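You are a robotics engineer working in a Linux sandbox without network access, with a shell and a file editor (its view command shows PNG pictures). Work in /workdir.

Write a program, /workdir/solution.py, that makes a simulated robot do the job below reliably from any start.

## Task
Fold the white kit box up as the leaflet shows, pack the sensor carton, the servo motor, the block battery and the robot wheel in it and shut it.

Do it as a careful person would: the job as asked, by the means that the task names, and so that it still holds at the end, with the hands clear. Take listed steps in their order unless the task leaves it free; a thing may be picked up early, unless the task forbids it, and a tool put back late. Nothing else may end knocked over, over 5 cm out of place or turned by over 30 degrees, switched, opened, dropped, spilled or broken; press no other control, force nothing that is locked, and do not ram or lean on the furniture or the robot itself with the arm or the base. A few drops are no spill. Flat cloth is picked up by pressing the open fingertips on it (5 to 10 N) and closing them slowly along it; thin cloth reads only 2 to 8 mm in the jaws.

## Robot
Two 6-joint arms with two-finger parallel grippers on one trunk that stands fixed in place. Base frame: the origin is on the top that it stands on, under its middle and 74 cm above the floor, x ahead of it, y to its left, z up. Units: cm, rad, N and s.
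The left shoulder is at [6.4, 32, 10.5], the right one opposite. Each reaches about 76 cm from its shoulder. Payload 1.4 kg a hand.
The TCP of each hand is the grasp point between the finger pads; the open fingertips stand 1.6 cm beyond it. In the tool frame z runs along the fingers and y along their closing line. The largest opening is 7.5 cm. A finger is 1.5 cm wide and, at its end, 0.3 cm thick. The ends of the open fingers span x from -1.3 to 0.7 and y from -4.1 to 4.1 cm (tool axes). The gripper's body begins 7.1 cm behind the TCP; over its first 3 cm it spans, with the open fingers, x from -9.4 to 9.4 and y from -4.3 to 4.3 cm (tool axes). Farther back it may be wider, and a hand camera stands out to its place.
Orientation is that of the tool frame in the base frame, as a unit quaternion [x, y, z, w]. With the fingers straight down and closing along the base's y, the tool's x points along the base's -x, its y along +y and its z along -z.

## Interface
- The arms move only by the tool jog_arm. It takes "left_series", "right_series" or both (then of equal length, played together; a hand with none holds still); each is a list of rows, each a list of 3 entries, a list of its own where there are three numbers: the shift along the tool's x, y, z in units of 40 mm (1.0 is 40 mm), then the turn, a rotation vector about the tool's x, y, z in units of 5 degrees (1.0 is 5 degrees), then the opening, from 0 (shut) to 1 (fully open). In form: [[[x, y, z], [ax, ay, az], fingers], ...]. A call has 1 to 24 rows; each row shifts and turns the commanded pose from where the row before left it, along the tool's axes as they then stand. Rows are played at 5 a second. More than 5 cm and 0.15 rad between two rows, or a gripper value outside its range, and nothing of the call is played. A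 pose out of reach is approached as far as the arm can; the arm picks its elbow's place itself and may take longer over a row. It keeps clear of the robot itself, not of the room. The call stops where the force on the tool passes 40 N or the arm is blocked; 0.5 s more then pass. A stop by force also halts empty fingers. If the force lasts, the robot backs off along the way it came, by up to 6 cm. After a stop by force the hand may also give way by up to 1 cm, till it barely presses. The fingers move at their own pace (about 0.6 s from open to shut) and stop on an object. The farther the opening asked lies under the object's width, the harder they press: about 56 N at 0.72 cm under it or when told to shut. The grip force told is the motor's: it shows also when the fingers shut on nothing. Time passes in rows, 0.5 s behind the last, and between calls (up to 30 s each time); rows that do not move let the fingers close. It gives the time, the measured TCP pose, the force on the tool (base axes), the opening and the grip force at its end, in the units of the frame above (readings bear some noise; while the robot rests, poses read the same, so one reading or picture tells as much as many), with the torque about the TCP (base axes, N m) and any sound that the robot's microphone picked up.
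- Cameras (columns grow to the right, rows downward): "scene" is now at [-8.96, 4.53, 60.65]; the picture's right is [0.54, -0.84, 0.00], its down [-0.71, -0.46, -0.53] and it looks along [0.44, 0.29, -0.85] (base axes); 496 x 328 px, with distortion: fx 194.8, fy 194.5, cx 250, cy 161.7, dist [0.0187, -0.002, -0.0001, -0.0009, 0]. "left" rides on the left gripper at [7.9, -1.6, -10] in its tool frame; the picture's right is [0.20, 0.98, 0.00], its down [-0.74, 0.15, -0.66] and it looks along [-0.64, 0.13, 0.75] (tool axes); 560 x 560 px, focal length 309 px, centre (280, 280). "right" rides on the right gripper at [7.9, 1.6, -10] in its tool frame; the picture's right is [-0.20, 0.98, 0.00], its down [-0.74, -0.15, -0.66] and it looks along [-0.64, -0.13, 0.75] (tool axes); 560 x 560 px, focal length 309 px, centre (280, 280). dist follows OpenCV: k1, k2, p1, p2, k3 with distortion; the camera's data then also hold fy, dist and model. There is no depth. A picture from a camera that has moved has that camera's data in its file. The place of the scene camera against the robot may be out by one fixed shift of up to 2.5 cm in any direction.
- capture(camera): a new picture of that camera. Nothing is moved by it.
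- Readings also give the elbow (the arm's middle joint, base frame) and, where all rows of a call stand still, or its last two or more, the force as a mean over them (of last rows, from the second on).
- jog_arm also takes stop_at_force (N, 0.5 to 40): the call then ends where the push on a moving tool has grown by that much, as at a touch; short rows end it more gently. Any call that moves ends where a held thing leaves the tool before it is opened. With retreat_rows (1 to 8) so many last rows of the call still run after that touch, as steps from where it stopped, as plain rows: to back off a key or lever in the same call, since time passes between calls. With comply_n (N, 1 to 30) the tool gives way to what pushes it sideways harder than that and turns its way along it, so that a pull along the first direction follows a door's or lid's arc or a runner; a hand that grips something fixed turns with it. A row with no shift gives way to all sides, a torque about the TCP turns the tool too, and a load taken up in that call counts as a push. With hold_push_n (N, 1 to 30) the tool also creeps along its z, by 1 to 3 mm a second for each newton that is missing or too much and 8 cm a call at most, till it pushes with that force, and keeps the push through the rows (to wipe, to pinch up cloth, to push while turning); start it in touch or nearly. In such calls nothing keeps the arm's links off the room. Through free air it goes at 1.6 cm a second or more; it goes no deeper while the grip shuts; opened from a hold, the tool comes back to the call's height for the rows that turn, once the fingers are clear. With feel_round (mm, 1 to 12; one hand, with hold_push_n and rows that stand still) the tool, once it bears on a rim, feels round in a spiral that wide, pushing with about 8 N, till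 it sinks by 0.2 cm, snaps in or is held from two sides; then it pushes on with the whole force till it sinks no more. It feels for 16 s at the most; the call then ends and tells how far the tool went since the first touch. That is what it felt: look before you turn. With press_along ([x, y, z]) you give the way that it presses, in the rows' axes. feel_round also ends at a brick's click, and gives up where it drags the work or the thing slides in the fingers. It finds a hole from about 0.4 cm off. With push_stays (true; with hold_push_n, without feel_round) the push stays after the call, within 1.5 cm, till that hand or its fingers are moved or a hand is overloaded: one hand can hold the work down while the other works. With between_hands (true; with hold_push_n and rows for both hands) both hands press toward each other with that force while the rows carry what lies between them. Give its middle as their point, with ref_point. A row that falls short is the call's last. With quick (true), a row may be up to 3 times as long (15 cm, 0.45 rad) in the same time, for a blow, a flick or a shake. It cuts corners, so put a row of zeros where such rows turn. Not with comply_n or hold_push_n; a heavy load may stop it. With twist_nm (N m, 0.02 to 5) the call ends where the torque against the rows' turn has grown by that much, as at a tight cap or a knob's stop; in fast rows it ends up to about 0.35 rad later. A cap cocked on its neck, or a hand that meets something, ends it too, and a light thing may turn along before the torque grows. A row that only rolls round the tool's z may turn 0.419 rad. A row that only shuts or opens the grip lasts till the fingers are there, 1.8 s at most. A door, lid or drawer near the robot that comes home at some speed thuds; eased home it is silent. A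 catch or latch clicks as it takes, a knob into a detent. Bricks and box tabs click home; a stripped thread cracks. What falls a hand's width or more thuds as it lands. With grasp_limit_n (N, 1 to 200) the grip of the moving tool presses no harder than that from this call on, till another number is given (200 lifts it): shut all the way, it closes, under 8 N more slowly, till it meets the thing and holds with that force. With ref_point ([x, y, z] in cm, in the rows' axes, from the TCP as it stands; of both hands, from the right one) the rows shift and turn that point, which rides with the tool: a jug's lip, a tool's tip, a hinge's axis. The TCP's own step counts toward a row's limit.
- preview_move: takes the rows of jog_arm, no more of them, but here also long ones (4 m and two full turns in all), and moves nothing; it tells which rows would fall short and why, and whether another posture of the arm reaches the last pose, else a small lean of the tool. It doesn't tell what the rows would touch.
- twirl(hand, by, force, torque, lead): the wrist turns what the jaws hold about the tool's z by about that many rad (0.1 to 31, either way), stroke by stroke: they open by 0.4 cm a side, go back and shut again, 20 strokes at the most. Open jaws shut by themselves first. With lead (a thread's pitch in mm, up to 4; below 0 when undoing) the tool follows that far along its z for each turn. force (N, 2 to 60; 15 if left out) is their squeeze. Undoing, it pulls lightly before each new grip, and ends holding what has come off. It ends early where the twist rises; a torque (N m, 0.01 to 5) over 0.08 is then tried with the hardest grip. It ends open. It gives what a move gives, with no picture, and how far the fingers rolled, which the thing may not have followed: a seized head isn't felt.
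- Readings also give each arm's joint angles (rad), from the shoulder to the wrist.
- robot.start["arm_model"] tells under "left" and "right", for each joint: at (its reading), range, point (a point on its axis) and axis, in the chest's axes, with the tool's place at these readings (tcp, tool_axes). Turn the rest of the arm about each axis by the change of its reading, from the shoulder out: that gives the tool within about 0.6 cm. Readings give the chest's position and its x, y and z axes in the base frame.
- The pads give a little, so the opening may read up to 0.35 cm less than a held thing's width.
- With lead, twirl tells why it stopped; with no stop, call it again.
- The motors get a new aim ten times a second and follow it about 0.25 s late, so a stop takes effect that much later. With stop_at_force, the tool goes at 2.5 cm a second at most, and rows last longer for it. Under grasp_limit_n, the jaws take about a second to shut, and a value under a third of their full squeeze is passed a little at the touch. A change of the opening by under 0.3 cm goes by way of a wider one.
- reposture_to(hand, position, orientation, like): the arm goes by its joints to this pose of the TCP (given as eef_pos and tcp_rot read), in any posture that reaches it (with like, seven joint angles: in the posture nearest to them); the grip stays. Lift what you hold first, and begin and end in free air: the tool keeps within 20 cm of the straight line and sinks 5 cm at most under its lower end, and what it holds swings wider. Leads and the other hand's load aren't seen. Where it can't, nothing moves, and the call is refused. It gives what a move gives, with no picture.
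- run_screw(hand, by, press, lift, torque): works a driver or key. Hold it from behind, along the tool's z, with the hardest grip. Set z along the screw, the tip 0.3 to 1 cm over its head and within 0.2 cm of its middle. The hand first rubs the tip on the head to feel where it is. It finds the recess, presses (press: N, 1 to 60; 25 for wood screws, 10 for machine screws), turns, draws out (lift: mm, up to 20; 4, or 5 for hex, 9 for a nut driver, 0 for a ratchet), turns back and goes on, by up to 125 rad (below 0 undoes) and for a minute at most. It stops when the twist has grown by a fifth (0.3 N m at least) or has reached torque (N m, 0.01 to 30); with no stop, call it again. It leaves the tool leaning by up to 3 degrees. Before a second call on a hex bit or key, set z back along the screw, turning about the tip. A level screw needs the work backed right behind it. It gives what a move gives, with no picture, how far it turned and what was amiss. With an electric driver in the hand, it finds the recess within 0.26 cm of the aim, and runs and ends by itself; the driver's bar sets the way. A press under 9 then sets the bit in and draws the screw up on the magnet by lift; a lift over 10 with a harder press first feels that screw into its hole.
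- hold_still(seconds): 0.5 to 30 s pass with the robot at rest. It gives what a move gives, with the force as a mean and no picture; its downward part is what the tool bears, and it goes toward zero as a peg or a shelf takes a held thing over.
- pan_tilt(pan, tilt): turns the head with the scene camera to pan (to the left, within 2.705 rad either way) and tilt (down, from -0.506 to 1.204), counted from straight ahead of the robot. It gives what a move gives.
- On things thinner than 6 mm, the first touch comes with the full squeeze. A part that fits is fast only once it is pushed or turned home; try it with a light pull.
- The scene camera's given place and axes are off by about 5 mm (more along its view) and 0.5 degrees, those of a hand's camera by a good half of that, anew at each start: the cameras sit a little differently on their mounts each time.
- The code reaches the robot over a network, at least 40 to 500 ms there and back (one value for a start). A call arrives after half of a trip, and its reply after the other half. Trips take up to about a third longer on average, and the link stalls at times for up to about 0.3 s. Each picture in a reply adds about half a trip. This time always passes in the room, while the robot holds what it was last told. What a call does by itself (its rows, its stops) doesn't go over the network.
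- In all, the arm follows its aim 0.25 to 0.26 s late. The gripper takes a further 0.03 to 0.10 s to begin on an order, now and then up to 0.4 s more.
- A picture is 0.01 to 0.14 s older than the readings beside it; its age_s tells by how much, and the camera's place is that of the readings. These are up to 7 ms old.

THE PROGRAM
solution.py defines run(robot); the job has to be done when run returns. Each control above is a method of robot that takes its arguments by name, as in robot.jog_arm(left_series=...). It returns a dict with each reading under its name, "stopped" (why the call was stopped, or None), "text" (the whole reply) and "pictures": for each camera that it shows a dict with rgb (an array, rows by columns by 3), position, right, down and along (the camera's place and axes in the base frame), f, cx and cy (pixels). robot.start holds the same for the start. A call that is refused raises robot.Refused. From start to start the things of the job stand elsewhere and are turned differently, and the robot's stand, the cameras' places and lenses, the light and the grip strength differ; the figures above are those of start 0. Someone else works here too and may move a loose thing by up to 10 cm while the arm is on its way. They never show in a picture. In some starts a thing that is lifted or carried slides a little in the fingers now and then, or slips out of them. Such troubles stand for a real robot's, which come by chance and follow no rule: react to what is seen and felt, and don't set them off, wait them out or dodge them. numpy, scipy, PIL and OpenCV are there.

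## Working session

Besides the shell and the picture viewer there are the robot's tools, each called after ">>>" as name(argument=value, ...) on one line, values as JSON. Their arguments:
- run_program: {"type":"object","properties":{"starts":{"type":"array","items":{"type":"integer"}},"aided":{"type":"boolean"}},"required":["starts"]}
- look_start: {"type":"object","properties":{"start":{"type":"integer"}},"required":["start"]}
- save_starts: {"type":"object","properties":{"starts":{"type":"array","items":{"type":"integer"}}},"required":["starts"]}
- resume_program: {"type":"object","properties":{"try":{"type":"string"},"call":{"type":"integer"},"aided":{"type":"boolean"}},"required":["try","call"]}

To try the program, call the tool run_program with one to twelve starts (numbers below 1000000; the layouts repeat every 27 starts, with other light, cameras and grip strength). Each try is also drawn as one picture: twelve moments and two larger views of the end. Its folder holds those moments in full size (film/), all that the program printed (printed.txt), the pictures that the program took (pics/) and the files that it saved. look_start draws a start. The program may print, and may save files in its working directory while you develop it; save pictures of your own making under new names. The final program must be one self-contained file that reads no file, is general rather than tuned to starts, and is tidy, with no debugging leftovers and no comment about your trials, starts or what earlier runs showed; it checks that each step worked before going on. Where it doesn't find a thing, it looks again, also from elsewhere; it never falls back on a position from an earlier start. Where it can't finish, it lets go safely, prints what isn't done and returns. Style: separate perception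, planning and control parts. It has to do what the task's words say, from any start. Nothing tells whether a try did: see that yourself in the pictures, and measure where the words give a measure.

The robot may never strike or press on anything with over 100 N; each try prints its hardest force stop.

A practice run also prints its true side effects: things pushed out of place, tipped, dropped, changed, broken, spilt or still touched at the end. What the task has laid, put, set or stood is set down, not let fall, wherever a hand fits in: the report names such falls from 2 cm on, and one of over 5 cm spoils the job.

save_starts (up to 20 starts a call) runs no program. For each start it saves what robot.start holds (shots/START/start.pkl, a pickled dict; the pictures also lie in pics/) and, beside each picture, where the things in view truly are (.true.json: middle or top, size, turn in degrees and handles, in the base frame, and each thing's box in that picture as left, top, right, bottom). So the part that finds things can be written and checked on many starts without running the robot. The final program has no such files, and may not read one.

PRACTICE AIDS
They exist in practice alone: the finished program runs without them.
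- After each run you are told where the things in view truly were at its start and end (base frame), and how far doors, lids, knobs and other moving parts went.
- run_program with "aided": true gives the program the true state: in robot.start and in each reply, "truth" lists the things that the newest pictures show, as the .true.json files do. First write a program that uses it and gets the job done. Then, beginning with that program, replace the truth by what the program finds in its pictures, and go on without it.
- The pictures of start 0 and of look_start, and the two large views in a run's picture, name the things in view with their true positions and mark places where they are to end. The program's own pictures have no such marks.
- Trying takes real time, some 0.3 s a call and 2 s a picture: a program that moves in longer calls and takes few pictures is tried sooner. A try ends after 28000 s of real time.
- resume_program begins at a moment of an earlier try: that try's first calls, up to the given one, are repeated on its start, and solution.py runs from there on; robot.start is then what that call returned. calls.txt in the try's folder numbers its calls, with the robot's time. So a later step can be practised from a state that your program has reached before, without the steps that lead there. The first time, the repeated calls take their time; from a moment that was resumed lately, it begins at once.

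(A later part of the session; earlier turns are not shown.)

View /workdir/view/a.png

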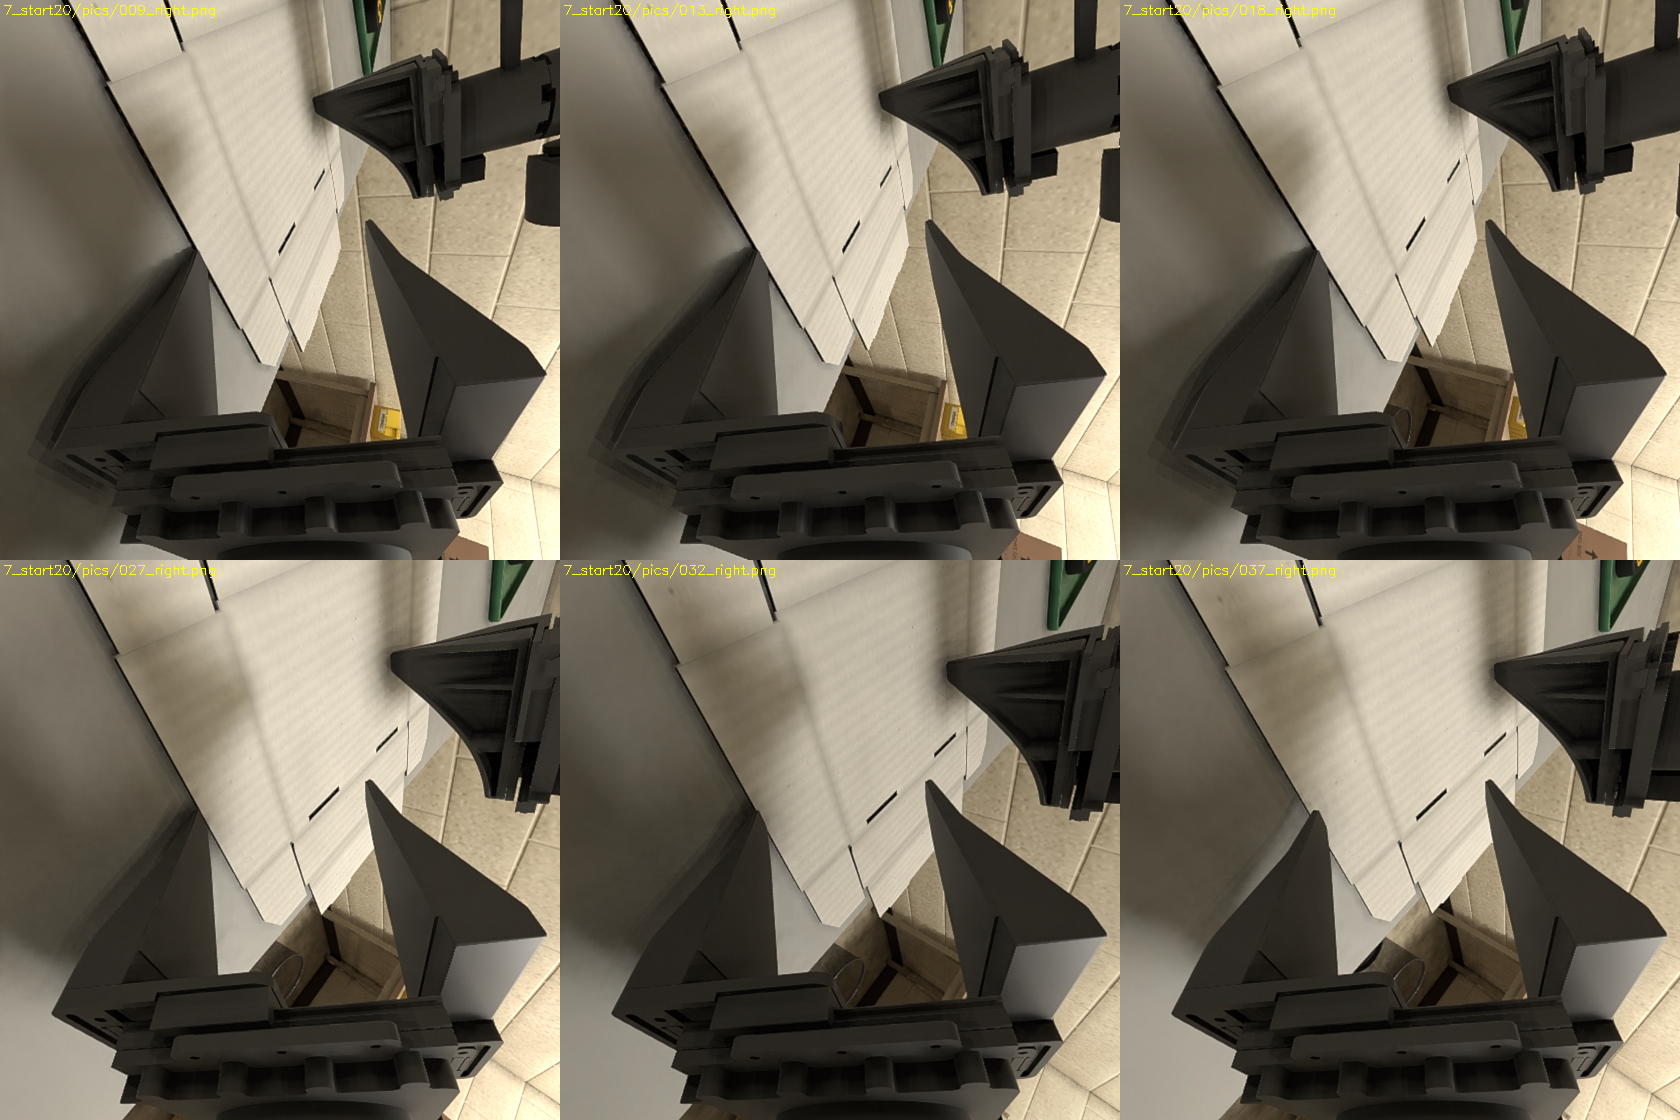

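```bash
cd /workdir; cat >> dev/kin.py <<'E'


def jac(hand, q, off=np.zeros(3)):
    p0, R0 = fk(hand, q); J = np.zeros((6, 6))
    for i in range(6):
        d = np.zeros(6); d[i] = 1e-5
        p, R = fk(hand, q + d)
        J[:3, i] = (p + R @ off - p0 - R0 @ off) / 1e-5
        W = (R @ R0.T - np.eye(3)) / 1e-5
        J[3:, i] = W[2, 1], W[0, 2], W[1, 0]
    return J
E
cat > tools/logs.py <<'E'
import sys,pickle,glob
exec(open('/workdir/dev/kin.py').read()); exec(open('/workdir/dev/ctl.py').read())
def load(n): return pickle.load(open(glob.glob(f'/workdir/runs/{n:03d}_*/log.pkl')[0],'rb'))
def qread(r,h): return np.delete(r[h+'_joint angles'],2)
def replay(L):
    cmd={h:read_pose(L[0][2],h) for h in HANDS}; out=[]
    for n,k,r in L[1:]:
        if n=='jog_arm':
            for h in HANDS:
                if h+'_series' in k:
                    p,R=cmd[h]
                    for a,b,g in k[h+'_series']:
                        p=p+R@np.array(a)*4; R=R@Rot.from_rotvec(np.radians(5)*np.array(b)).as_matrix()
                    cmd[h]=(p,R) if not r['stopped'] else read_pose(r,h)
            out.append((dict(cmd),k,r))
    return out
E
cat > /tmp/t.py <<'E'
exec(open('tools/logs.py').read())
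D=[];T=[]
for n in (5,6,7):
    for cmd,k,r in replay(load(n)):
        for h in HANDS:
            if h+'_series' in k and not r['stopped']:
                q=qread(r,h); qc=ik(h,*cmd[h])[0]; J=jac(h,q); J[:3]/=100
                tau=J.T@np.r_[r[h+'_ft_force'],r[h+'_wrist_torque']]
                D.append(q-qc);T.append(tau)
                if n==7 and h=='right': print(np.degrees(q-qc),tau)
D=np.array(D);T=np.array(T)
for i in range(6):
    a=np.polyfit(D[:,i],T[:,i],1); print(i,a,np.std(T[:,i]-np.polyval(a,D[:,i])),np.std(T[:,i]))
E
python3 /tmp/t.py
```

```text
[-0.28  0.37 -0.58  1.43  0.53 -0.57] [-0.92  0.23 -0.44 -0.18  0.54 -0.04]
[-0.78 -1.6  -0.25 -0.43 -1.78  0.54] [-1.01 -1.67 -0.29 -0.11 -0.67  0.29]
[-0.75 -0.87  0.7  -1.   -0.8   0.03] [-0.56 -0.9  -0.54 -0.23 -0.26  0.09]
[-1.64 -1.49  1.29  0.11 -1.45 -0.43] [-1.61 -1.29  0.52  0.09 -0.53 -0.  ]
[-3.03 -2.02  1.87  0.99 -2.47 -0.46] [-3.44 -2.08  1.91  0.53 -0.99 -0.03]
[-3.52 -2.1   1.73  1.79 -3.   -0.71] [-4.31 -1.83  2.16  0.64 -0.86 -0.14]
[-3.52 -1.11  1.38  1.95 -3.   -0.71] [-4.32 -1.37  1.86  0.61 -0.43 -0.2 ]
[-3.35 -0.31  1.39  1.66 -2.54 -0.71] [-4.15 -1.08  1.56  0.54 -0.19 -0.23]
[-3.17  0.19  1.37  1.81 -1.63 -0.71] [-4.14 -1.06  1.27  0.47 -0.03 -0.25]
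[-2.77  0.31  1.44  2.2  -0.31 -0.71] [-3.12  0.32  2.28  0.92  0.17 -0.28]
[-2.54  1.05  1.47  2.06  0.15 -0.71] [-3.13  0.5   2.1   0.89  0.31 -0.32]
[-2.26  1.35  1.64  1.98  1.18 -0.94] [-2.66  1.08  2.    0.82  0.56 -0.39]
[ 0.29  0.43 -0.58 -0.06  0.65  0.29] [-0.37  0.39 -0.62 -0.28  0.66 -0.08]
[-0.25  0.89  0.51 -0.57 -0.53  0.17] [-0.66  0.34 -0.26 -0.32  0.36 -0.09]
[-0.61 -1.79 -0.66  1.76 -0.84 -0.01] [-0.91 -1.93 -0.66  0.23 -0.38  0.14]
[-1.18 -1.63  0.79  0.96 -0.27 -0.27] [-0.61 -0.68  0.39  0.45 -0.19  0.01]
[-0.79 -1.38  0.48  0.58 -0.16 -0.23] [-0.77 -1.29  0.13  0.38 -0.3  -0.  ]
[-0.28 -0.68  0.85 -0.49 -0.27 -0.23] [ 0.21 -0.2   0.55  0.3  -0.29 -0.12]
[-0.28 -0.12  0.78 -0.87 -0.27 -0.23] [-0.07  0.06  0.33  0.12  0.02 -0.14]
[-0.22  0.54  0.68 -0.85 -0.27 -0.23] [-0.18  0.33  0.18 -0.03  0.17 -0.11]
[-0.22  1.11  0.66 -0.77 -0.27 -0.23] [ 0.01  0.77  0.56  0.11  0.22 -0.09]
[-0.22  0.92  0.71 -0.92 -0.27 -0.23] [-0.22  0.56  0.53  0.18  0.23 -0.08]
[-0.22  1.1   0.79 -1.13 -0.27 -0.23] [-0.35  0.57  0.54  0.16  0.2  -0.08]
[ 0.4   0.95 -0.61 -0.84  0.73  0.52] [-0.48 -0.05 -1.34 -0.86  0.43  0.04]
0 [63.17  0.01] 0.4013386342279074 1.0950825815429654
1 [47.93 -0.1 ] 0.6678911701776179 1.124912545268308
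2 [68.24 -0.1 ] 0.5878102962529074 1.3358931972500412
3 [13.19  0.13] 0.4906481593639521 0.6050025534728104
4 [11.88 -0.02] 0.21732306300786414 0.2976856255448506
5 [13.82  0.  ] 0.08350186945046773 0.1356656178075272
```

```bash
cd /workdir; cat >> dev/ctl.py <<'E'

KP = np.array([80, 80, 80, 10, 10, 10.])
def loaded(h, tip, R, off, F=(0, 0, 0)):
    """Commanded pose at which the point off of the tool, held at tip, pushes with F."""
    q, m = ik(h, np.array(tip, float) - R @ off, R)
    if m < 0: print('  unreachable', h, tip, q)
    J = jac(h, q, off)[:3] / 100
    return fk(h, q + J.T @ np.array(F, float) / KP)
def tipat(c, h, off=TIP):
    p, R = c.pose(h); return p + R @ off
E
cat > exp/e4.py <<'E'
def main(c):
    RL=frame((0,-0.2,-1),(0,1,0))
    a=np.radians(68)
    RR=frame((0,np.sin(a),-np.cos(a)),(0,1,0))
    off=np.array([0.1,-3.75-0.2,1.6])
    c.play({'right':c.jline('right',*loaded('right',(27,-2,4),RR,off),1),'left':c.jline('left',*loaded('left',(27,18,6),RL,TIP),0)})
    c.cap('scene')
    c.play({'left':c.line('left',*loaded('left',(27,18,0.3),RL,TIP,(0,-4,-22)),step=1.5),'right':c.line('right',*loaded('right',(27,-0.5,0.3),RR,off,(0,0,-4)),step=1)}); tipshow(c,'right',off)
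    t=tipat(c,'right',off)
    c.move('right',*loaded('right',(27,1.2,t[2]),RR,off,(0,6,-2)),step=0.5); tipshow(c,'right',off)
    t=tipat(c,'right',off)
    c.move('right',*loaded('right',t,RR,off,(0,12,-2)),step=0.5); tipshow(c,'right',off)
    t=tipat(c,'right',off)
    for fz in (0,2,3,4,5,6,7,8,10):
        c.move('right',*loaded('right',t,RR,off,(0,12,fz))); tipshow(c,'right',off,str(fz))
        if fz in(4,7,10): c.cap('right')
    c.move('right',*loaded('right',(27,-2,5),RR,off)); tipshow(c,'right',off)
E
./mk.sh exp/e4.py
```

```text
(no output)
```

>>> run_program(starts=[20], aided=true)

```text
start 20: the program ran to its end; ended at 22 s after 18 calls; force stops 0; side effects: kit box is still touched; picture: runs/008_start20/film.png
truly, at the start (base frame, cm): white kit box middle [27.1, 13.8, 0.2], turned 90.0 degrees; sensor carton middle [15.9, 43.0, 1.3], turned -154.0 degrees; white kit box inside top [26.9, 13.8, 0.3], turned 90.0 degrees; servo motor middle [12.6, 51.1, 1.4], turned -163.0 degrees; block battery middle [20.7, 54.5, 1.3], turned -152.0 degrees; robot wheel middle [24.0, 46.5, 1.3], turned -158.0 degrees; kit tray middle [18.3, 48.7, 0.6], turned -158.0 degrees; white kit box left front ear middle [36.3, 3.2, 0.2], turned to -0.0 degrees (shut 90.0, open 0.0); white kit box left side middle [27.0, 3.3, 0.2], turned to -0.0 degrees (shut 90.0, open 0.0); white kit box left back ear middle [18.1, 3.3, 0.2], turned to 0.0 degrees (shut 90.0, open 0.0); white kit box right lid wing middle [9.3, 23.3, 0.2], turned to 0.0 degrees (shut 90.0, open 0.0); white kit box wall top middle [38.8, 13.7, 0.2], turned to -0.0 degrees (shut 90.0, open 0.0); white kit box inner wall middle [41.4, 13.7, 0.2], turned to -0.0 degrees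 (shut 90.0, open 0.0)
truly, at the end (base frame, cm): white kit box middle [27.1, 13.9, 0.2], turned 90.0 degrees; white kit box inside top [26.9, 13.9, 0.3], turned 90.0 degrees; servo motor middle [12.6, 51.1, 1.4], turned -163.0 degrees; block battery middle [20.7, 54.5, 1.3], turned -152.0 degrees; robot wheel middle [24.0, 46.5, 1.3], turned -158.0 degrees; white kit box right side middle [27.1, 24.4, 0.2], turned to 0.1 degrees (shut 90.0, open 0.0); white kit box left side middle [27.1, 3.4, 0.7], turned to 13.8 degrees (shut 90.0, open 0.0); white kit box back wall middle [18.1, 13.9, 0.2], turned to 0.1 degrees (shut 90.0, open 0.0); white kit box front wall middle [36.1, 13.9, 0.2], turned to 0.0 degrees (shut 90.0, open 0.0); white kit box right back ear middle [18.2, 24.4, 0.2], turned to 0.1 degrees (shut 90.0, open 0.0); white kit box right front ear middle [36.4, 24.4, 0.2], turned to 0.0 degrees (shut 90.0, open 0.0); white kit box wall top middle [38.8, 13.9, 0.2], turned to -0.0 degrees (shut 90.0, open 0.0); white kit box left front ear middle [36.3, 3.4, 0.7], turned to -0.0 degrees (shut 90.0, open 0.0); white kit box left back ear middle [18.1, 3.5, 0.7], turned to 0.1 degrees (shut 90.0, open 0.0); white kit box inner wall middle [41.5, 13.9, 0.2], turned to -0.0 degrees (shut 90.0, open 0.0); white kit box lid middle [9.6, 13.9, 0.2], turned to -0.0 degrees (shut 90.0, open 0.0)
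truly, parts that move: white kit box left front ear turns from 90 (shut) to 0 (open) degrees: -0 at the start, -0 to -0 on the way, -0 at the end; white kit box left side turns from 90 (shut) to 0 (open) degrees: -0 at the start, -0 to 25.8 on the way, 13.8 at the end; white kit box left back ear turns from 90 (shut) to 0 (open) degrees: 0 at the start, 0 to 0.1 on the way, 0.1 at the end; white kit box right lid wing turns from 90 (shut) to 0 (open) degrees: 0 at the start, 0 to 0 on the way, -0 at the end; white kit box wall top turns from 90 (shut) to 0 (open) degrees: -0 at the start, -0 to -0 on the way, -0 at the end; white kit box inner wall turns from 90 (shut) to 0 (open) degrees: -0 at the start, -0 to -0 on the way, -0 at the end; white kit box right side turns from 90 (shut) to 0 (open) degrees: -0 at the start, -0 to 0.1 on the way, 0.1 at the end; white kit box back wall turns from 90 (shut) to 0 (open) degrees: -0 at the start, -0 to 0.1 on the way, 0.1 at the end
.............................................................................................................................................................................................................................................................................................................................................................................................................................................................................................................................................................................................................................................................................................................................................................................................................................................................................................................................................................................................................................................................................................................................................................................................................................................................................................................................................................................................................................................................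......................................................................................................................................................................................................................................................................................................................................................................................................................................................................................................................................................................................................................................................................................................................................................................................................................................................................................................................................................................................................................................................................................................................................
```

```bash
cd /workdir; N=3 C=3 S=1 ./last.sh
```

```text
runs/008_start20
19:10:33
 r t 6.3 tip [27.09 -1.04  0.76] cmd [26.62 -1.22 -1.26] F [-0.5, -7.2, 9.3] w 7.46 box [27.1, 13.8, 0.2] 90.0 t0 | 
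 r t 8.7 tip [26.91  1.16  1.01] cmd [27.15  1.86  1.03] F [-1.2, -5.0, 2.2] w 7.5 box [27.1, 13.8, 0.2] 90.0 t0 | 
 r t 10.2 tip [26.95  1.22  1.06] cmd [27.32  2.81  2.43] F [0.0, -8.5, 0.3] w 7.5 box [27.1, 13.8, 0.2] 90.0 t0 | 
0 r t 11.2 tip [26.97  1.24  1.11] cmd [27.46  3.21  3.36] F [-0.2, -10.6, -1.3] w 7.5 box [27.1, 13.8, 0.2] 90.0 t0 | 
2 r t 12.1 tip [26.96  1.29  1.15] cmd [27.55  3.51  4.23] F [-0.7, -11.0, -0.6] w 7.5 box [27.1, 13.8, 0.2] 90.0 t0 | 
3 r t 13.1 tip [26.98  1.3   1.2 ] cmd [27.59  3.65  4.67] F [-2.3, -12.9, -3.4] w 7.5 box [27.1, 13.8, 0.2] 90.0 t0 | 
4 r t 14.1 tip [26.99  1.35  1.36] cmd [27.62  3.78  5.11] F [-1.4, -13.3, -0.5] w 7.5 box [27.1, 13.8, 0.2] 90.0 t0 | ls=3
5 r t 15.4 tip [27.01  1.37  1.43] cmd [27.64  3.91  5.54] F [0.0, -14.9, -1.5] w 7.5 box [27.1, 13.8, 0.2] 90.0 t0 | ls=3
6 r t 16.4 tip [26.98  1.46  1.91] cmd [27.66  4.03  5.98] F [2.7, -14.1, -2.6] w 7.5 box [27.1, 13.8, 0.2] 90.0 t0 | ls=9
7 r t 17.4 tip [27.    1.49  2.13] cmd [27.67  4.15  6.41] F [-1.5, -15.5, -1.4] w 7.5 box [27.1, 13.9, 0.2] 90.0 t0 | ls=12
8 r t 18.7 tip [26.98  1.8   3.2 ] cmd [27.67  4.26  6.84] F [0.5, -12.0, -1.7] w 7.5 box [27.1, 13.9, 0.2] 90.0 t0 | ls=26
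10 r t 19.7 tip [27.56  4.09  6.74] cmd [27.67  4.46  7.71] F [1.9, 1.0, -1.4] w 7.5 box [27.1, 13.9, 0.2] 90.0 t0 | ls=14
 r t 21.4 tip [27.03 -1.66  5.03] cmd [27. -2.  5.] F [1.4, 1.2, -2.7] w 7.5 box [27.1, 13.9, 0.2] 90.0 t0 | ls=14
```

View /workdir/view/a.png

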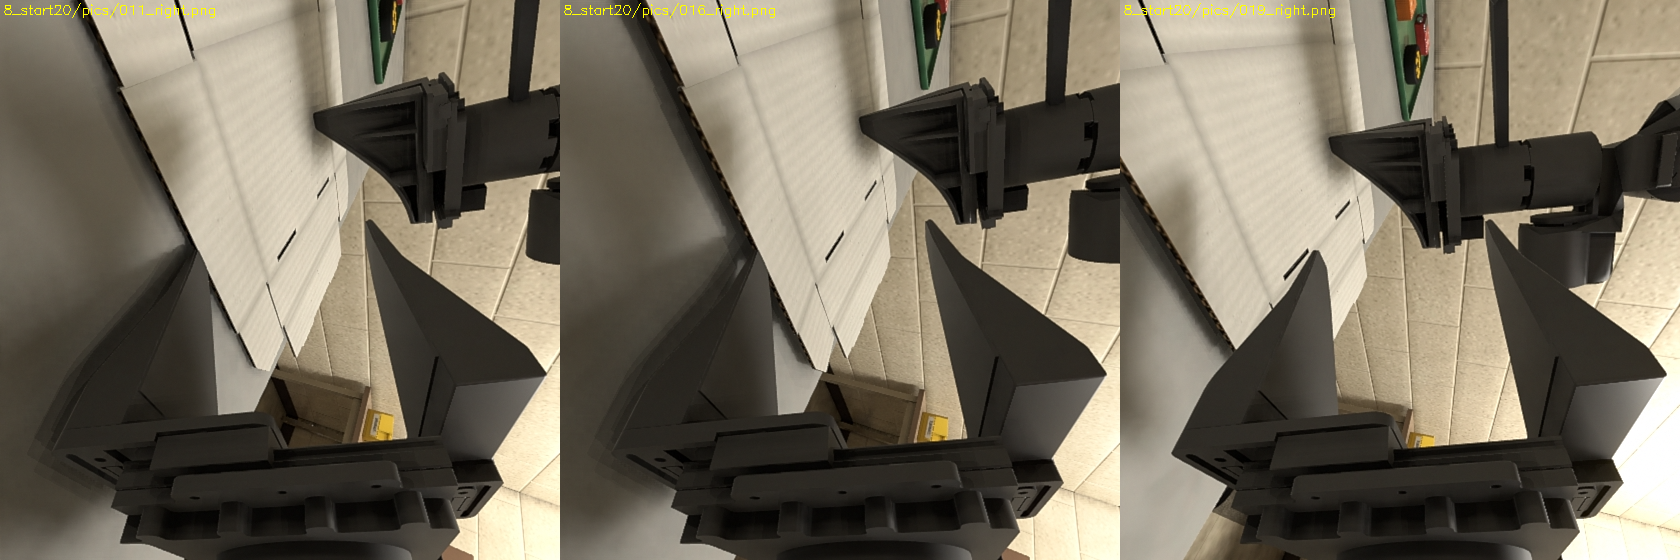

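```bash
cd /workdir; python3 - <<'E'
s=open('dev/ctl.py').read()
s=s.replace("""        self.truth = {}
        self.note(self.r)
""","""        self.truth = {}
        self.note(self.r)
        if RESUME:
            st = pickle.loads(bytes.fromhex(RESUME)); self.cmd = st['cmd']; self.grip = st['grip']; self.truth = {**st['truth'], **self.truth}
        self.states = robot.states = {}
    def snap(self): self.states[len(self.robot.log) - 1] = pickle.dumps(dict(cmd=self.cmd, grip=self.grip, truth=self.truth))
""")
s=s.replace("""                for h in paths: self.cmd[h] = self.pose(h)
                break
""","""                for h in paths: self.cmd[h] = self.pose(h)
            self.snap()
            if r['stopped']: break
""")
s=s.replace("def save(self): pickle.dump(self.log, open('log.pkl', 'wb'))","def save(self): pickle.dump(self.log, open('log.pkl', 'wb')); pickle.dump(self.states, open('states.pkl', 'wb'))")
s=s.replace("HANDS = ('left', 'right')","HANDS = ('left', 'right')\nRESUME = None")
open('dev/ctl.py','w').write(s)
E
cat > tools/resume.py <<'E'
# usage: resume.py RUN CALL  -> patches solution.py with the commanded state at that call
exec(open('/workdir/tools/logs.py').read())
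import os
n,call=int(sys.argv[1]),int(sys.argv[2]); d=glob.glob(f'/workdir/runs/{n:03d}_*')[0]
L=load(n); total=len(open(d+'/calls.txt').read().strip().split('\n')); k=call-(total-(len(L)-1))
if os.path.exists(d+'/states.pkl'):
    S=pickle.load(open(d+'/states.pkl','rb')); st=S[max(i for i in S if i<=k)]
else:
    cmd=replay(L[:k+1])[-1][0]; r=[x[2] for x in L[:k+1] if 'left_eef_pos' in x[2]][-1]
    st=pickle.dumps(dict(cmd=cmd,grip={h:round(r[h+'_gripper_width']/7.5) for h in HANDS},truth={}))
s=open('/workdir/solution.py').read().replace('RESUME = None','RESUME = %r'%st.hex(),1)
open('/workdir/solution.py','w').write(s); print(d,'entry',k,L[k][0],L[k][2].get('time'))
E
cat > exp/e5.py <<'E'
def main(c):
    a=np.radians(50)
    RR=frame((0,np.sin(a),-np.cos(a)),(0,1,0))
    go=lambda p,F=(0,0,0),**k:c.move('right',*loaded('right',p,RR,TIP,F),**k)
    c.move('right',*loaded('right',(27,-2,5),RR,TIP),g=0)
    go((27,-1,1.0)); go((27,3,0.9),step=1); tipshow(c,'right')
    hy=13.9-8.15+0.4
    def arc(t0,t1,r=3.6):
        P=[]
        for th in np.linspace(t0,t1,int(abs(t1-t0)/10)+1):
            t=np.radians(th); n=np.array([0,np.sin(t),np.cos(t)])
            P.append((*loaded('right',np.array((27,hy-r*np.cos(t),0.7+r*np.sin(t)))-0.3*n,RR,TIP,3*n*np.sign(t1-t0)),0))
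        c.play({'right':P})
    arc(10,60); tipshow(c,'right',tag='60')
    arc(60,20); tipshow(c,'right',tag='rel')
    last=20
    for th in (90,110,130,150,170):
        arc(last,th); tipshow(c,'right',tag=str(th))
        if th==130: c.cap('right')
        last=th-60
        arc(th,last); tipshow(c,'right',tag='rel')
        c.note(c.robot.hold_still(seconds=4)); tipshow(c,'right',tag='wait')
    c.note(c.robot.hold_still(seconds=15)); tipshow(c,'right',tag='wait')
    c.cap('right')
E
./mk.sh exp/e5.py; python3 tools/resume.py 8 18
```

```text
/workdir/runs/008_start20 entry 18 jog_arm 21.4
```

>>> resume_program(try="008_start20", call=18, aided=true)

```text
start 20: the program ran to its end; ended at 93 s after 23 calls; force stops 0; side effects: kit box is still touched; kit box left side is still touched; picture: runs/009_start20/film.png
truly, at the start (base frame, cm): white kit box middle [27.1, 13.8, 0.2], turned 90.0 degrees; sensor carton middle [15.9, 43.0, 1.3], turned -154.0 degrees; white kit box inside top [26.9, 13.8, 0.3], turned 90.0 degrees; servo motor middle [12.6, 51.1, 1.4], turned -163.0 degrees; block battery middle [20.7, 54.5, 1.3], turned -152.0 degrees; robot wheel middle [24.0, 46.5, 1.3], turned -158.0 degrees; kit tray middle [18.3, 48.7, 0.6], turned -158.0 degrees; white kit box left front ear middle [36.3, 3.2, 0.2], turned to -0.0 degrees (shut 90.0, open 0.0); white kit box left side middle [27.0, 3.3, 0.2], turned to -0.0 degrees (shut 90.0, open 0.0); white kit box left back ear middle [18.1, 3.3, 0.2], turned to 0.0 degrees (shut 90.0, open 0.0); white kit box right lid wing middle [9.3, 23.3, 0.2], turned to 0.0 degrees (shut 90.0, open 0.0); white kit box wall top middle [38.8, 13.7, 0.2], turned to -0.0 degrees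 (shut 90.0, open 0.0); white kit box inner wall middle [41.4, 13.7, 0.2], turned to -0.0 degrees (shut 90.0, open 0.0)
truly, at the end (base frame, cm): white kit box middle [27.1, 13.9, 0.2], turned 90.0 degrees; white kit box inside top [27.0, 13.9, 0.3], turned 90.0 degrees; servo motor middle [12.6, 51.1, 1.4], turned -163.0 degrees; block battery middle [20.7, 54.5, 1.3], turned -152.0 degrees; robot wheel middle [24.0, 46.5, 1.3], turned -158.0 degrees; white kit box left side middle [27.1, 4.6, 2.2], turned to 61.8 degrees (shut 90.0, open 0.0); white kit box right side middle [27.2, 24.4, 0.2], turned to 0.1 degrees (shut 90.0, open 0.0); white kit box left back ear middle [18.2, 4.6, 2.2], turned to 0.1 degrees (shut 90.0, open 0.0); white kit box left front ear middle [36.4, 4.6, 2.2], turned to -0.0 degrees (shut 90.0, open 0.0); white kit box back wall middle [18.1, 13.9, 0.2], turned to 0.1 degrees (shut 90.0, open 0.0); white kit box front wall middle [36.2, 13.9, 0.2], turned to 0.0 degrees (shut 90.0, open 0.0); white kit box right back ear middle [18.2, 24.4, 0.2], turned to 0.1 degrees (shut 90.0, open 0.0); white kit box right front ear middle [36.4, 24.4, 0.2], turned to 0.0 degrees (shut 90.0, open 0.0); white kit box wall top middle [38.9, 13.9, 0.2], turned to -0.0 degrees (shut 90.0, open 0.0); white kit box inner wall middle [41.5, 13.9, 0.2], turned to -0.0 degrees (shut 90.0, open 0.0); white kit box left lid wing middle [9.3, 4.5, 0.2], turned to -0.0 degrees (shut 90.0, open 0.0)
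truly, parts that move: white kit box left front ear turns from 90 (shut) to 0 (open) degrees: -0 at the start, -0 to -0 on the way, -0 at the end; white kit box left side turns from 90 (shut) to 0 (open) degrees: -0 at the start, -0 to 64.2 on the way, 61.8 at the end; white kit box left back ear turns from 90 (shut) to 0 (open) degrees: 0 at the start, 0 to 0.1 on the way, 0.1 at the end; white kit box right lid wing turns from 90 (shut) to 0 (open) degrees: 0 at the start, 0 to 0 on the way, 0 at the end; white kit box wall top turns from 90 (shut) to 0 (open) degrees: -0 at the start, -0 to -0 on the way, -0 at the end; white kit box inner wall turns from 90 (shut) to 0 (open) degrees: -0 at the start, -0 to -0 on the way, -0 at the end; white kit box right side turns from 90 (shut) to 0 (open) degrees: -0 at the start, -0 to 0.1 on the way, 0.1 at the end; white kit box back wall turns from 90 (shut) to 0 (open) degrees: -0 at the start, -0 to 0.1 on the way, 0.1 at the end
..............................................................................................................................................................................................................................................................................................................................................................................................................................................................................................................................................................................................................................................................................................................................................................................................................................................................................................................................................................................................................................................................................................................................................................................................................................................................................................................................................................................................................................................................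.....................................................................................................................................................................................................................................................................................................................................................................................................................................................................................................................................................................................................................................................................................................................................................................................................................................................................................................................................................................................................................................................................................................................................
```

```bash
cd /workdir; N=2 C=3 S=1 ./last.sh
```

```text
runs/009_start20
19:15:03
 r t 25.6 tip [26.74  2.03  1.01] cmd [27.   3.   0.9] F [-3.3, -10.3, 4.4] w 0.0 box [27.1, 13.9, 0.2] 90.0 t0 | ls=11
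60 r t 27.5 tip [26.78  2.98  2.72] cmd [27.26  5.12  5.11] F [-0.5, -9.1, -1.4] w 0.0 box [27.1, 13.9, 0.2] 90.0 t0 | ls=35
rel r t 29.3 tip [26.81  1.94  0.95] cmd [26.61  1.64  0.11] F [0.7, -0.5, 3.7] w 0.0 box [27.1, 13.9, 0.2] 90.0 t0 | ls=15
90 r t 31.6 tip [26.68  4.66  3.03] cmd [27.16  6.64  5.13] F [-2.9, -7.7, -0.2] w 0.0 box [27.1, 13.9, 0.2] 90.0 t0 | ls=55
rel r t 33.8 tip [26.64  2.06  0.98] cmd [26.6   1.79  0.67] F [0.4, -0.4, 1.9] w 0.0 box [27.1, 13.9, 0.2] 90.0 t0 | ls=26
wait r t 38.6 tip [26.64  2.06  0.98] cmd [26.6   1.79  0.67] F [0.6, -0.2, 2.3] w 0.0 box [27.1, 13.9, 0.2] 90.0 t0 | ls=26
110 r t 41.2 tip [26.61  5.29  2.37] cmd [27.07  7.59  4.42] F [-3.3, -10.4, 0.6] w 0.0 box [27.1, 13.9, 0.2] 90.0 t0 | ls=59
rel r t 43.3 tip [26.59  2.62  1.32] cmd [26.62  2.48  1.77] F [1.1, 1.2, -1.3] w 0.0 box [27.1, 13.9, 0.2] 90.0 t0 | ls=29
wait r t 48.1 tip [26.59  2.6   1.32] cmd [26.62  2.48  1.77] F [1.5, 2.4, -0.2] w 0.0 box [27.1, 13.9, 0.2] 90.0 t0 | ls=29
130 r t 50.6 tip [26.42  5.9   1.56] cmd [26.95  8.33  3.24] F [-1.0, -8.3, 0.4] w 0.0 box [27.1, 13.9, 0.2] 90.0 t0 | ls=63
rel r t 53.2 tip [26.64  3.51  1.87] cmd [26.69  3.6   2.75] F [2.7, 2.1, -0.8] w 0.0 box [27.1, 13.9, 0.2] 90.0 t0 | ls=39
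wait r t 58.0 tip [26.63  3.48  1.86] cmd [26.69  3.6   2.75] F [1.8, 1.5, 0.0] w 0.0 box [27.1, 13.9, 0.2] 90.0 t0 | ls=39
150 r t 60.5 tip [26.47  6.14  1.03] cmd [26.81  8.76  1.74] F [-5.0, -18.1, 8.5] w 0.0 box [27.1, 13.9, 0.2] 90.0 t0 | ls=64
rel r t 62.7 tip [26.66  4.62  2.24] cmd [26.8   5.03  3.5 ] F [3.3, 1.4, -1.3] w 0.0 box [27.1, 13.9, 0.2] 90.0 t0 | ls=53
wait r t 67.5 tip [26.65  4.61  2.23] cmd [26.8   5.03  3.5 ] F [1.5, 0.7, -2.4] w 0.0 box [27.1, 13.9, 0.2] 90.0 t0 | ls=53
170 r t 70.0 tip [26.36  6.17  0.94] cmd [26.68  8.85  0.11] F [-0.7, -20.4, 16.1] w 0.0 box [27.1, 13.9, 0.2] 90.0 t0 | ls=64
rel r t 72.2 tip [26.61  5.66  1.65] cmd [26.92  6.61  3.95] F [1.8, 0.9, -2.2] w 0.0 box [27.1, 13.9, 0.2] 90.0 t0 | ls=62
wait r t 77.0 tip [26.61  5.65  1.66] cmd [26.92  6.61  3.95] F [2.2, 0.0, -3.4] w 0.0 box [27.1, 13.9, 0.2] 90.0 t0 | ls=62
wait r t 92.7 tip [26.6   5.62  1.72] cmd [26.92  6.61  3.95] F [1.3, 0.3, -2.1] w 0.0 box [27.1, 13.9, 0.2] 90.0 t0 | ls=62
```

View /workdir/view/a.png

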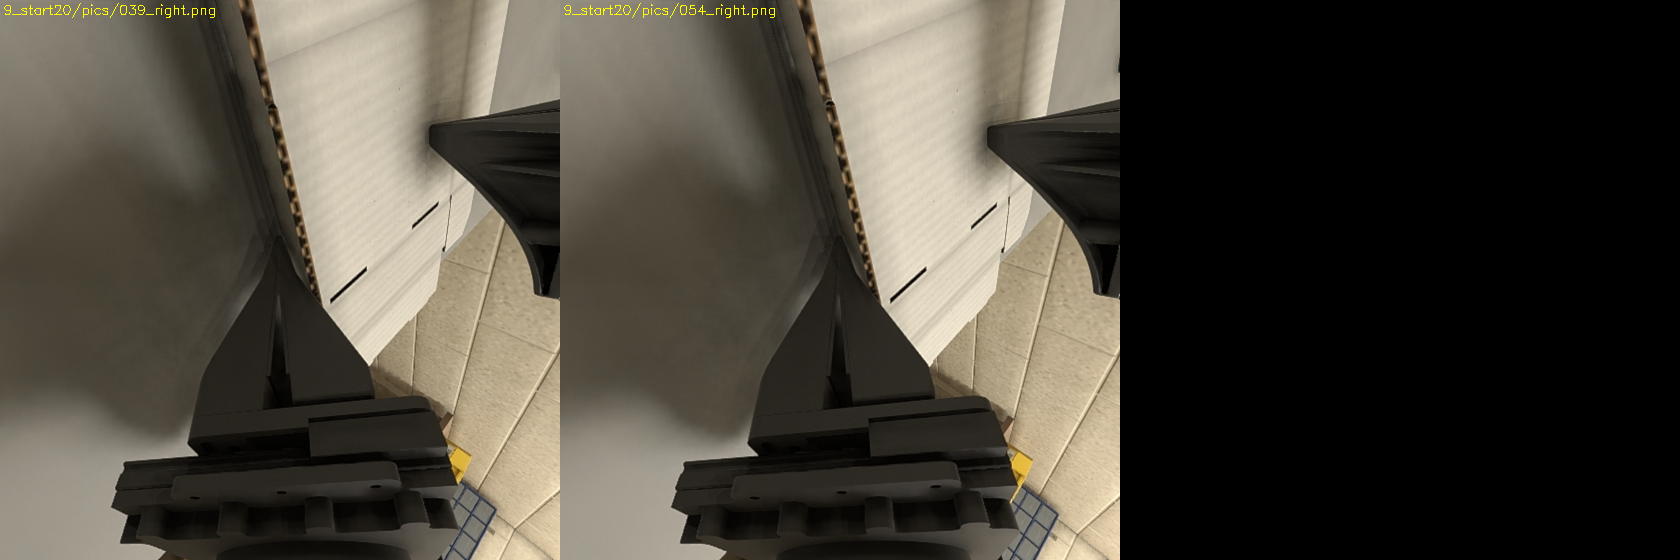

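```bash
cd /workdir; cat > exp/e5.py <<'E'
def main(c):
    a=np.radians(50)
    RR=frame((0,np.sin(a),-np.cos(a)),(0,1,0))
    go=lambda p,F=(0,0,0),**k:c.move('right',*loaded('right',p,RR,TIP,F),**k)
    c.move('right',*loaded('right',(27,-2,5),RR,TIP),g=0)
    go((27,-1,1.0)); go((27,2.7,0.9),(0,2,0),step=1); tipshow(c,'right')
    hy=13.9-8.15+0.5
    def arc(t0,t1,f,r=3.8):
        P=[]
        for th in np.linspace(t0,t1,int(abs(t1-t0)/15)+2)[1:]:
            t=np.radians(th); n=np.array([0,np.sin(t),np.cos(t)]); e=np.array([0,-np.cos(t),np.sin(t)])
            P.append((*loaded('right',np.array((27,hy,0.7))+r*e-0.3*n,RR,TIP,f*n+0.3*abs(f)*e),0))
        c.play({'right':P})
    last=10
    for th in (30,50,70,90):
        arc(last,th,7); tipshow(c,'right',tag=str(th)); last=th
    for th in (90,115,140,165):
        arc(last,th,7); tipshow(c,'right',tag=str(th))
        if th==140: c.cap('right')
        last=th*0.4-5
        arc(th,last,-1,4.2); tipshow(c,'right',tag='rel')
    c.note(c.robot.hold_still(seconds=8)); tipshow(c,'right',tag='wait')
    c.cap('right')
E
./mk.sh exp/e5.py; python3 tools/resume.py 8 18
```

```text
/workdir/runs/008_start20 entry 18 jog_arm 21.4
```

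>>> resume_program(try="008_start20", call=18, aided=true)

```text
start 20: the program crashed; ended at 32 s after 9 calls; force stops 0; side effects: kit box is still touched; picture: runs/010_start20/film.png
truly, at the start (base frame, cm): white kit box middle [27.1, 13.8, 0.2], turned 90.0 degrees; sensor carton middle [15.9, 43.0, 1.3], turned -154.0 degrees; white kit box inside top [26.9, 13.8, 0.3], turned 90.0 degrees; servo motor middle [12.6, 51.1, 1.4], turned -163.0 degrees; block battery middle [20.7, 54.5, 1.3], turned -152.0 degrees; robot wheel middle [24.0, 46.5, 1.3], turned -158.0 degrees; kit tray middle [18.3, 48.7, 0.6], turned -158.0 degrees; white kit box left front ear middle [36.3, 3.2, 0.2], turned to -0.0 degrees (shut 90.0, open 0.0); white kit box left side middle [27.0, 3.3, 0.2], turned to -0.0 degrees (shut 90.0, open 0.0); white kit box left back ear middle [18.1, 3.3, 0.2], turned to 0.0 degrees (shut 90.0, open 0.0); white kit box right lid wing middle [9.3, 23.3, 0.2], turned to 0.0 degrees (shut 90.0, open 0.0); white kit box wall top middle [38.8, 13.7, 0.2], turned to -0.0 degrees (shut 90.0, open 0.0); white kit box inner wall middle [41.4, 13.7, 0.2], turned to -0.0 degrees (shut 90.0, open 0.0)
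truly, at the end (base frame, cm): white kit box middle [27.1, 13.9, 0.2], turned 90.0 degrees; white kit box inside top [27.0, 13.9, 0.3], turned 90.0 degrees; servo motor middle [12.6, 51.1, 1.4], turned -163.0 degrees; block battery middle [20.7, 54.5, 1.3], turned -152.0 degrees; robot wheel middle [24.0, 46.5, 1.3], turned -158.0 degrees; white kit box left side middle [27.1, 4.0, 1.8], turned to 43.1 degrees (shut 90.0, open 0.0); white kit box right side middle [27.1, 24.4, 0.2], turned to 0.1 degrees (shut 90.0, open 0.0); white kit box back wall middle [18.1, 13.9, 0.2], turned to 0.1 degrees (shut 90.0, open 0.0); white kit box front wall middle [36.2, 13.9, 0.2], turned to 0.0 degrees (shut 90.0, open 0.0); white kit box left front ear middle [36.4, 4.1, 1.8], turned to -0.0 degrees (shut 90.0, open 0.0); white kit box right back ear middle [18.2, 24.4, 0.2], turned to 0.1 degrees (shut 90.0, open 0.0); white kit box left back ear middle [18.2, 4.1, 1.8], turned to 0.1 degrees (shut 90.0, open 0.0); white kit box right front ear middle [36.4, 24.4, 0.2], turned to 0.0 degrees (shut 90.0, open 0.0); white kit box wall top middle [38.8, 13.9, 0.2], turned to -0.0 degrees (shut 90.0, open 0.0); white kit box inner wall middle [41.5, 13.9, 0.2], turned to -0.0 degrees (shut 90.0, open 0.0); white kit box lid middle [9.6, 13.9, 0.2], turned to -0.0 degrees (shut 90.0, open 0.0)
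truly, parts that move: white kit box left front ear turns from 90 (shut) to 0 (open) degrees: -0 at the start, -0 to -0 on the way, -0 at the end; white kit box left side turns from 90 (shut) to 0 (open) degrees: -0 at the start, -0 to 87.5 on the way, 43.1 at the end; white kit box left back ear turns from 90 (shut) to 0 (open) degrees: 0 at the start, 0 to 0.1 on the way, 0.1 at the end; white kit box right lid wing turns from 90 (shut) to 0 (open) degrees: 0 at the start, 0 to 0 on the way, 0 at the end; white kit box wall top turns from 90 (shut) to 0 (open) degrees: -0 at the start, -0 to -0 on the way, -0 at the end; white kit box inner wall turns from 90 (shut) to 0 (open) degrees: -0 at the start, -0 to -0 on the way, -0 at the end; white kit box right side turns from 90 (shut) to 0 (open) degrees: 0.1 at the start, 0.1 to 0.1 on the way, 0.1 at the end; white kit box back wall turns from 90 (shut) to 0 (open) degrees: 0.1 at the start, 0.1 to 0.1 on the way, 0.1 at the end
.............................................................................................................................................................................................................................................................................................................................................................................................................................................................................................................................................................................................................................................................................................................................................................................................................................................................................................................................................................................................................................................................................................................................................................................................................................................................................................................................................................
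Traceback (most recent call last):
  File "solution.py", line 153, in run
    try: main(Ctl(rec))
         ~~~~^^^^^^^^^^
  File "solution.py", line 199, in main
    arc(th,last,-1,4.2); tipshow(c,'right',tag='rel')
    ~~~^^^^^^^^^^^^^^^^
  File "solution.py", line 191, in arc
    c.play({'right':P})
    ~~~~~~^^^^^^^^^^^^^
  File "solution.py", line 118, in play
    r = self.note(self.robot.jog_arm(**{h + '_series': self.rows(h, v[i:i + 24]) for h, v in paths.items()}, **kw))
                  ~~~~~~~~~~~~~~~~~~^^^^^^^^^^^^^^^^^^^^^^^^^^^^^^^^^^^^^^^^^^^^^^^^^^^^^^^^^^^^^^^^^^^^^^^^^^^^^^
  File "solution.py", line 72, in f
    out = getattr(self.r, n)(**k); self.log.append((n, k, self.slim(out))); return out
Refused: row 1 steps farther than a row can; nothing moved
```

```bash
cd /workdir; N=2 C=3 S=1 ./last.sh
```

```text
runs/010_start20
19:17:03
 r t 25.6 tip [26.69  2.06  1.05] cmd [27.14  3.21  1.42] F [-2.8, -9.4, 2.4] w 0.0 box [27.1, 13.9, 0.2] 90.0 t0 | ls=12
30 r t 26.7 tip [26.74  3.13  3.43] cmd [27.57  4.81  6.23] F [0.9, -3.4, -4.7] w 0.0 box [27.1, 13.9, 0.2] 90.0 t0 | ls=42
50 r t 27.9 tip [26.78  4.28  4.48] cmd [27.55  5.91  7.58] F [0.4, -3.4, -4.5] w 0.0 box [27.1, 13.9, 0.2] 90.0 t0 | ls=64
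70 r t 29.0 tip [27.12  5.75  5.73] cmd [27.5   7.11  8.08] F [-0.7, -3.4, -2.8] w 0.0 box [27.1, 13.9, 0.2] 90.0 t0 | ls=88
90 r t 30.2 tip [27.06  7.77  7.21] cmd [27.42  8.25  7.64] F [-0.5, -2.3, 0.4] w 0.0 box [27.1, 13.9, 0.2] 90.0 t0 | ls=43
90 r t 31.2 tip [27.06  7.77  7.22] cmd [27.42  8.25  7.64] F [0.0, -2.3, 0.2] w 0.0 box [27.1, 13.9, 0.2] 90.0 t0 | ls=43
Traceback (most recent call last):
  File "solution.py", line 153, in run
    try: main(Ctl(rec))
         ~~~~^^^^^^^^^^
  File "solution.py", line 199, in main
    arc(th,last,-1,4.2); tipshow(c,'right',tag='rel')
    ~~~^^^^^^^^^^^^^^^^
  File "solution.py", line 191, in arc
    c.play({'right':P})
    ~~~~~~^^^^^^^^^^^^^
  File "solution.py", line 118, in play
    r = self.note(self.robot.jog_arm(**{h + '_series': self.rows(h, v[i:i + 24]) for h, v in paths.items()}, **kw))
                  ~~~~~~~~~~~~~~~~~~^^^^^^^^^^^^^^^^^^^^^^^^^^^^^^^^^^^^^^^^^^^^^^^^^^^^^^^^^^^^^^^^^^^^^^^^^^^^^^
  File "solution.py", line 72, in f
    out = getattr(self.r, n)(**k); self.log.append((n, k, self.slim(out))); return out
Refused: row 1 steps farther than a row can; nothing movedls: cannot access 'runs/010_start20/pics/*.png': No such file or directory
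```

View /workdir/view/a.png

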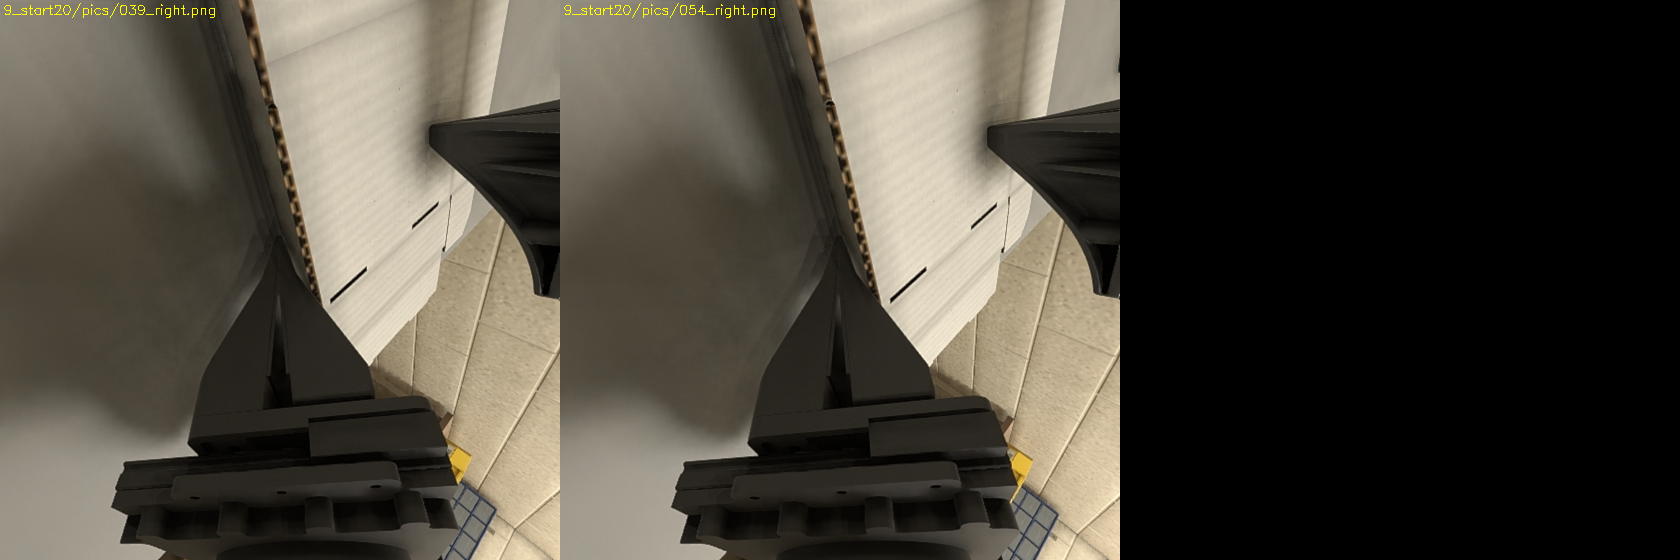

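```bash
cd /workdir; python3 - <<'E'
s=open('dev/ctl.py').read()
s=s.replace("""    def play(self, paths, **kw):
""","""    def play(self, paths, **kw):
        for h in paths:
            prev = (*self.cmd[h], self.grip[h]); out = []
            for e in paths[h]:
                out += self.line(h, *e, step=4.8, turn=0.145, start=prev); prev = e
            paths[h] = out
""")
open('dev/ctl.py','w').write(s)
s=open('exp/e5.py').read()
s=s.replace("f*n+0.3*abs(f)*e","f*n").replace(",7);",",4.5);").replace("r=3.8","r=3.5").replace("(30,50,70,90)","(50,)").replace("(90,115,140,165)","(90,120,150,180)").replace("th==140","th==150")
open('exp/e5.py','w').write(s)
E
sed -i 's/^n=\$(ls/rm -f view\/a.png; n=$(ls/' last.sh
./mk.sh exp/e5.py; python3 tools/resume.py 8 18
```

```text
/workdir/runs/008_start20 entry 18 jog_arm 21.4
```

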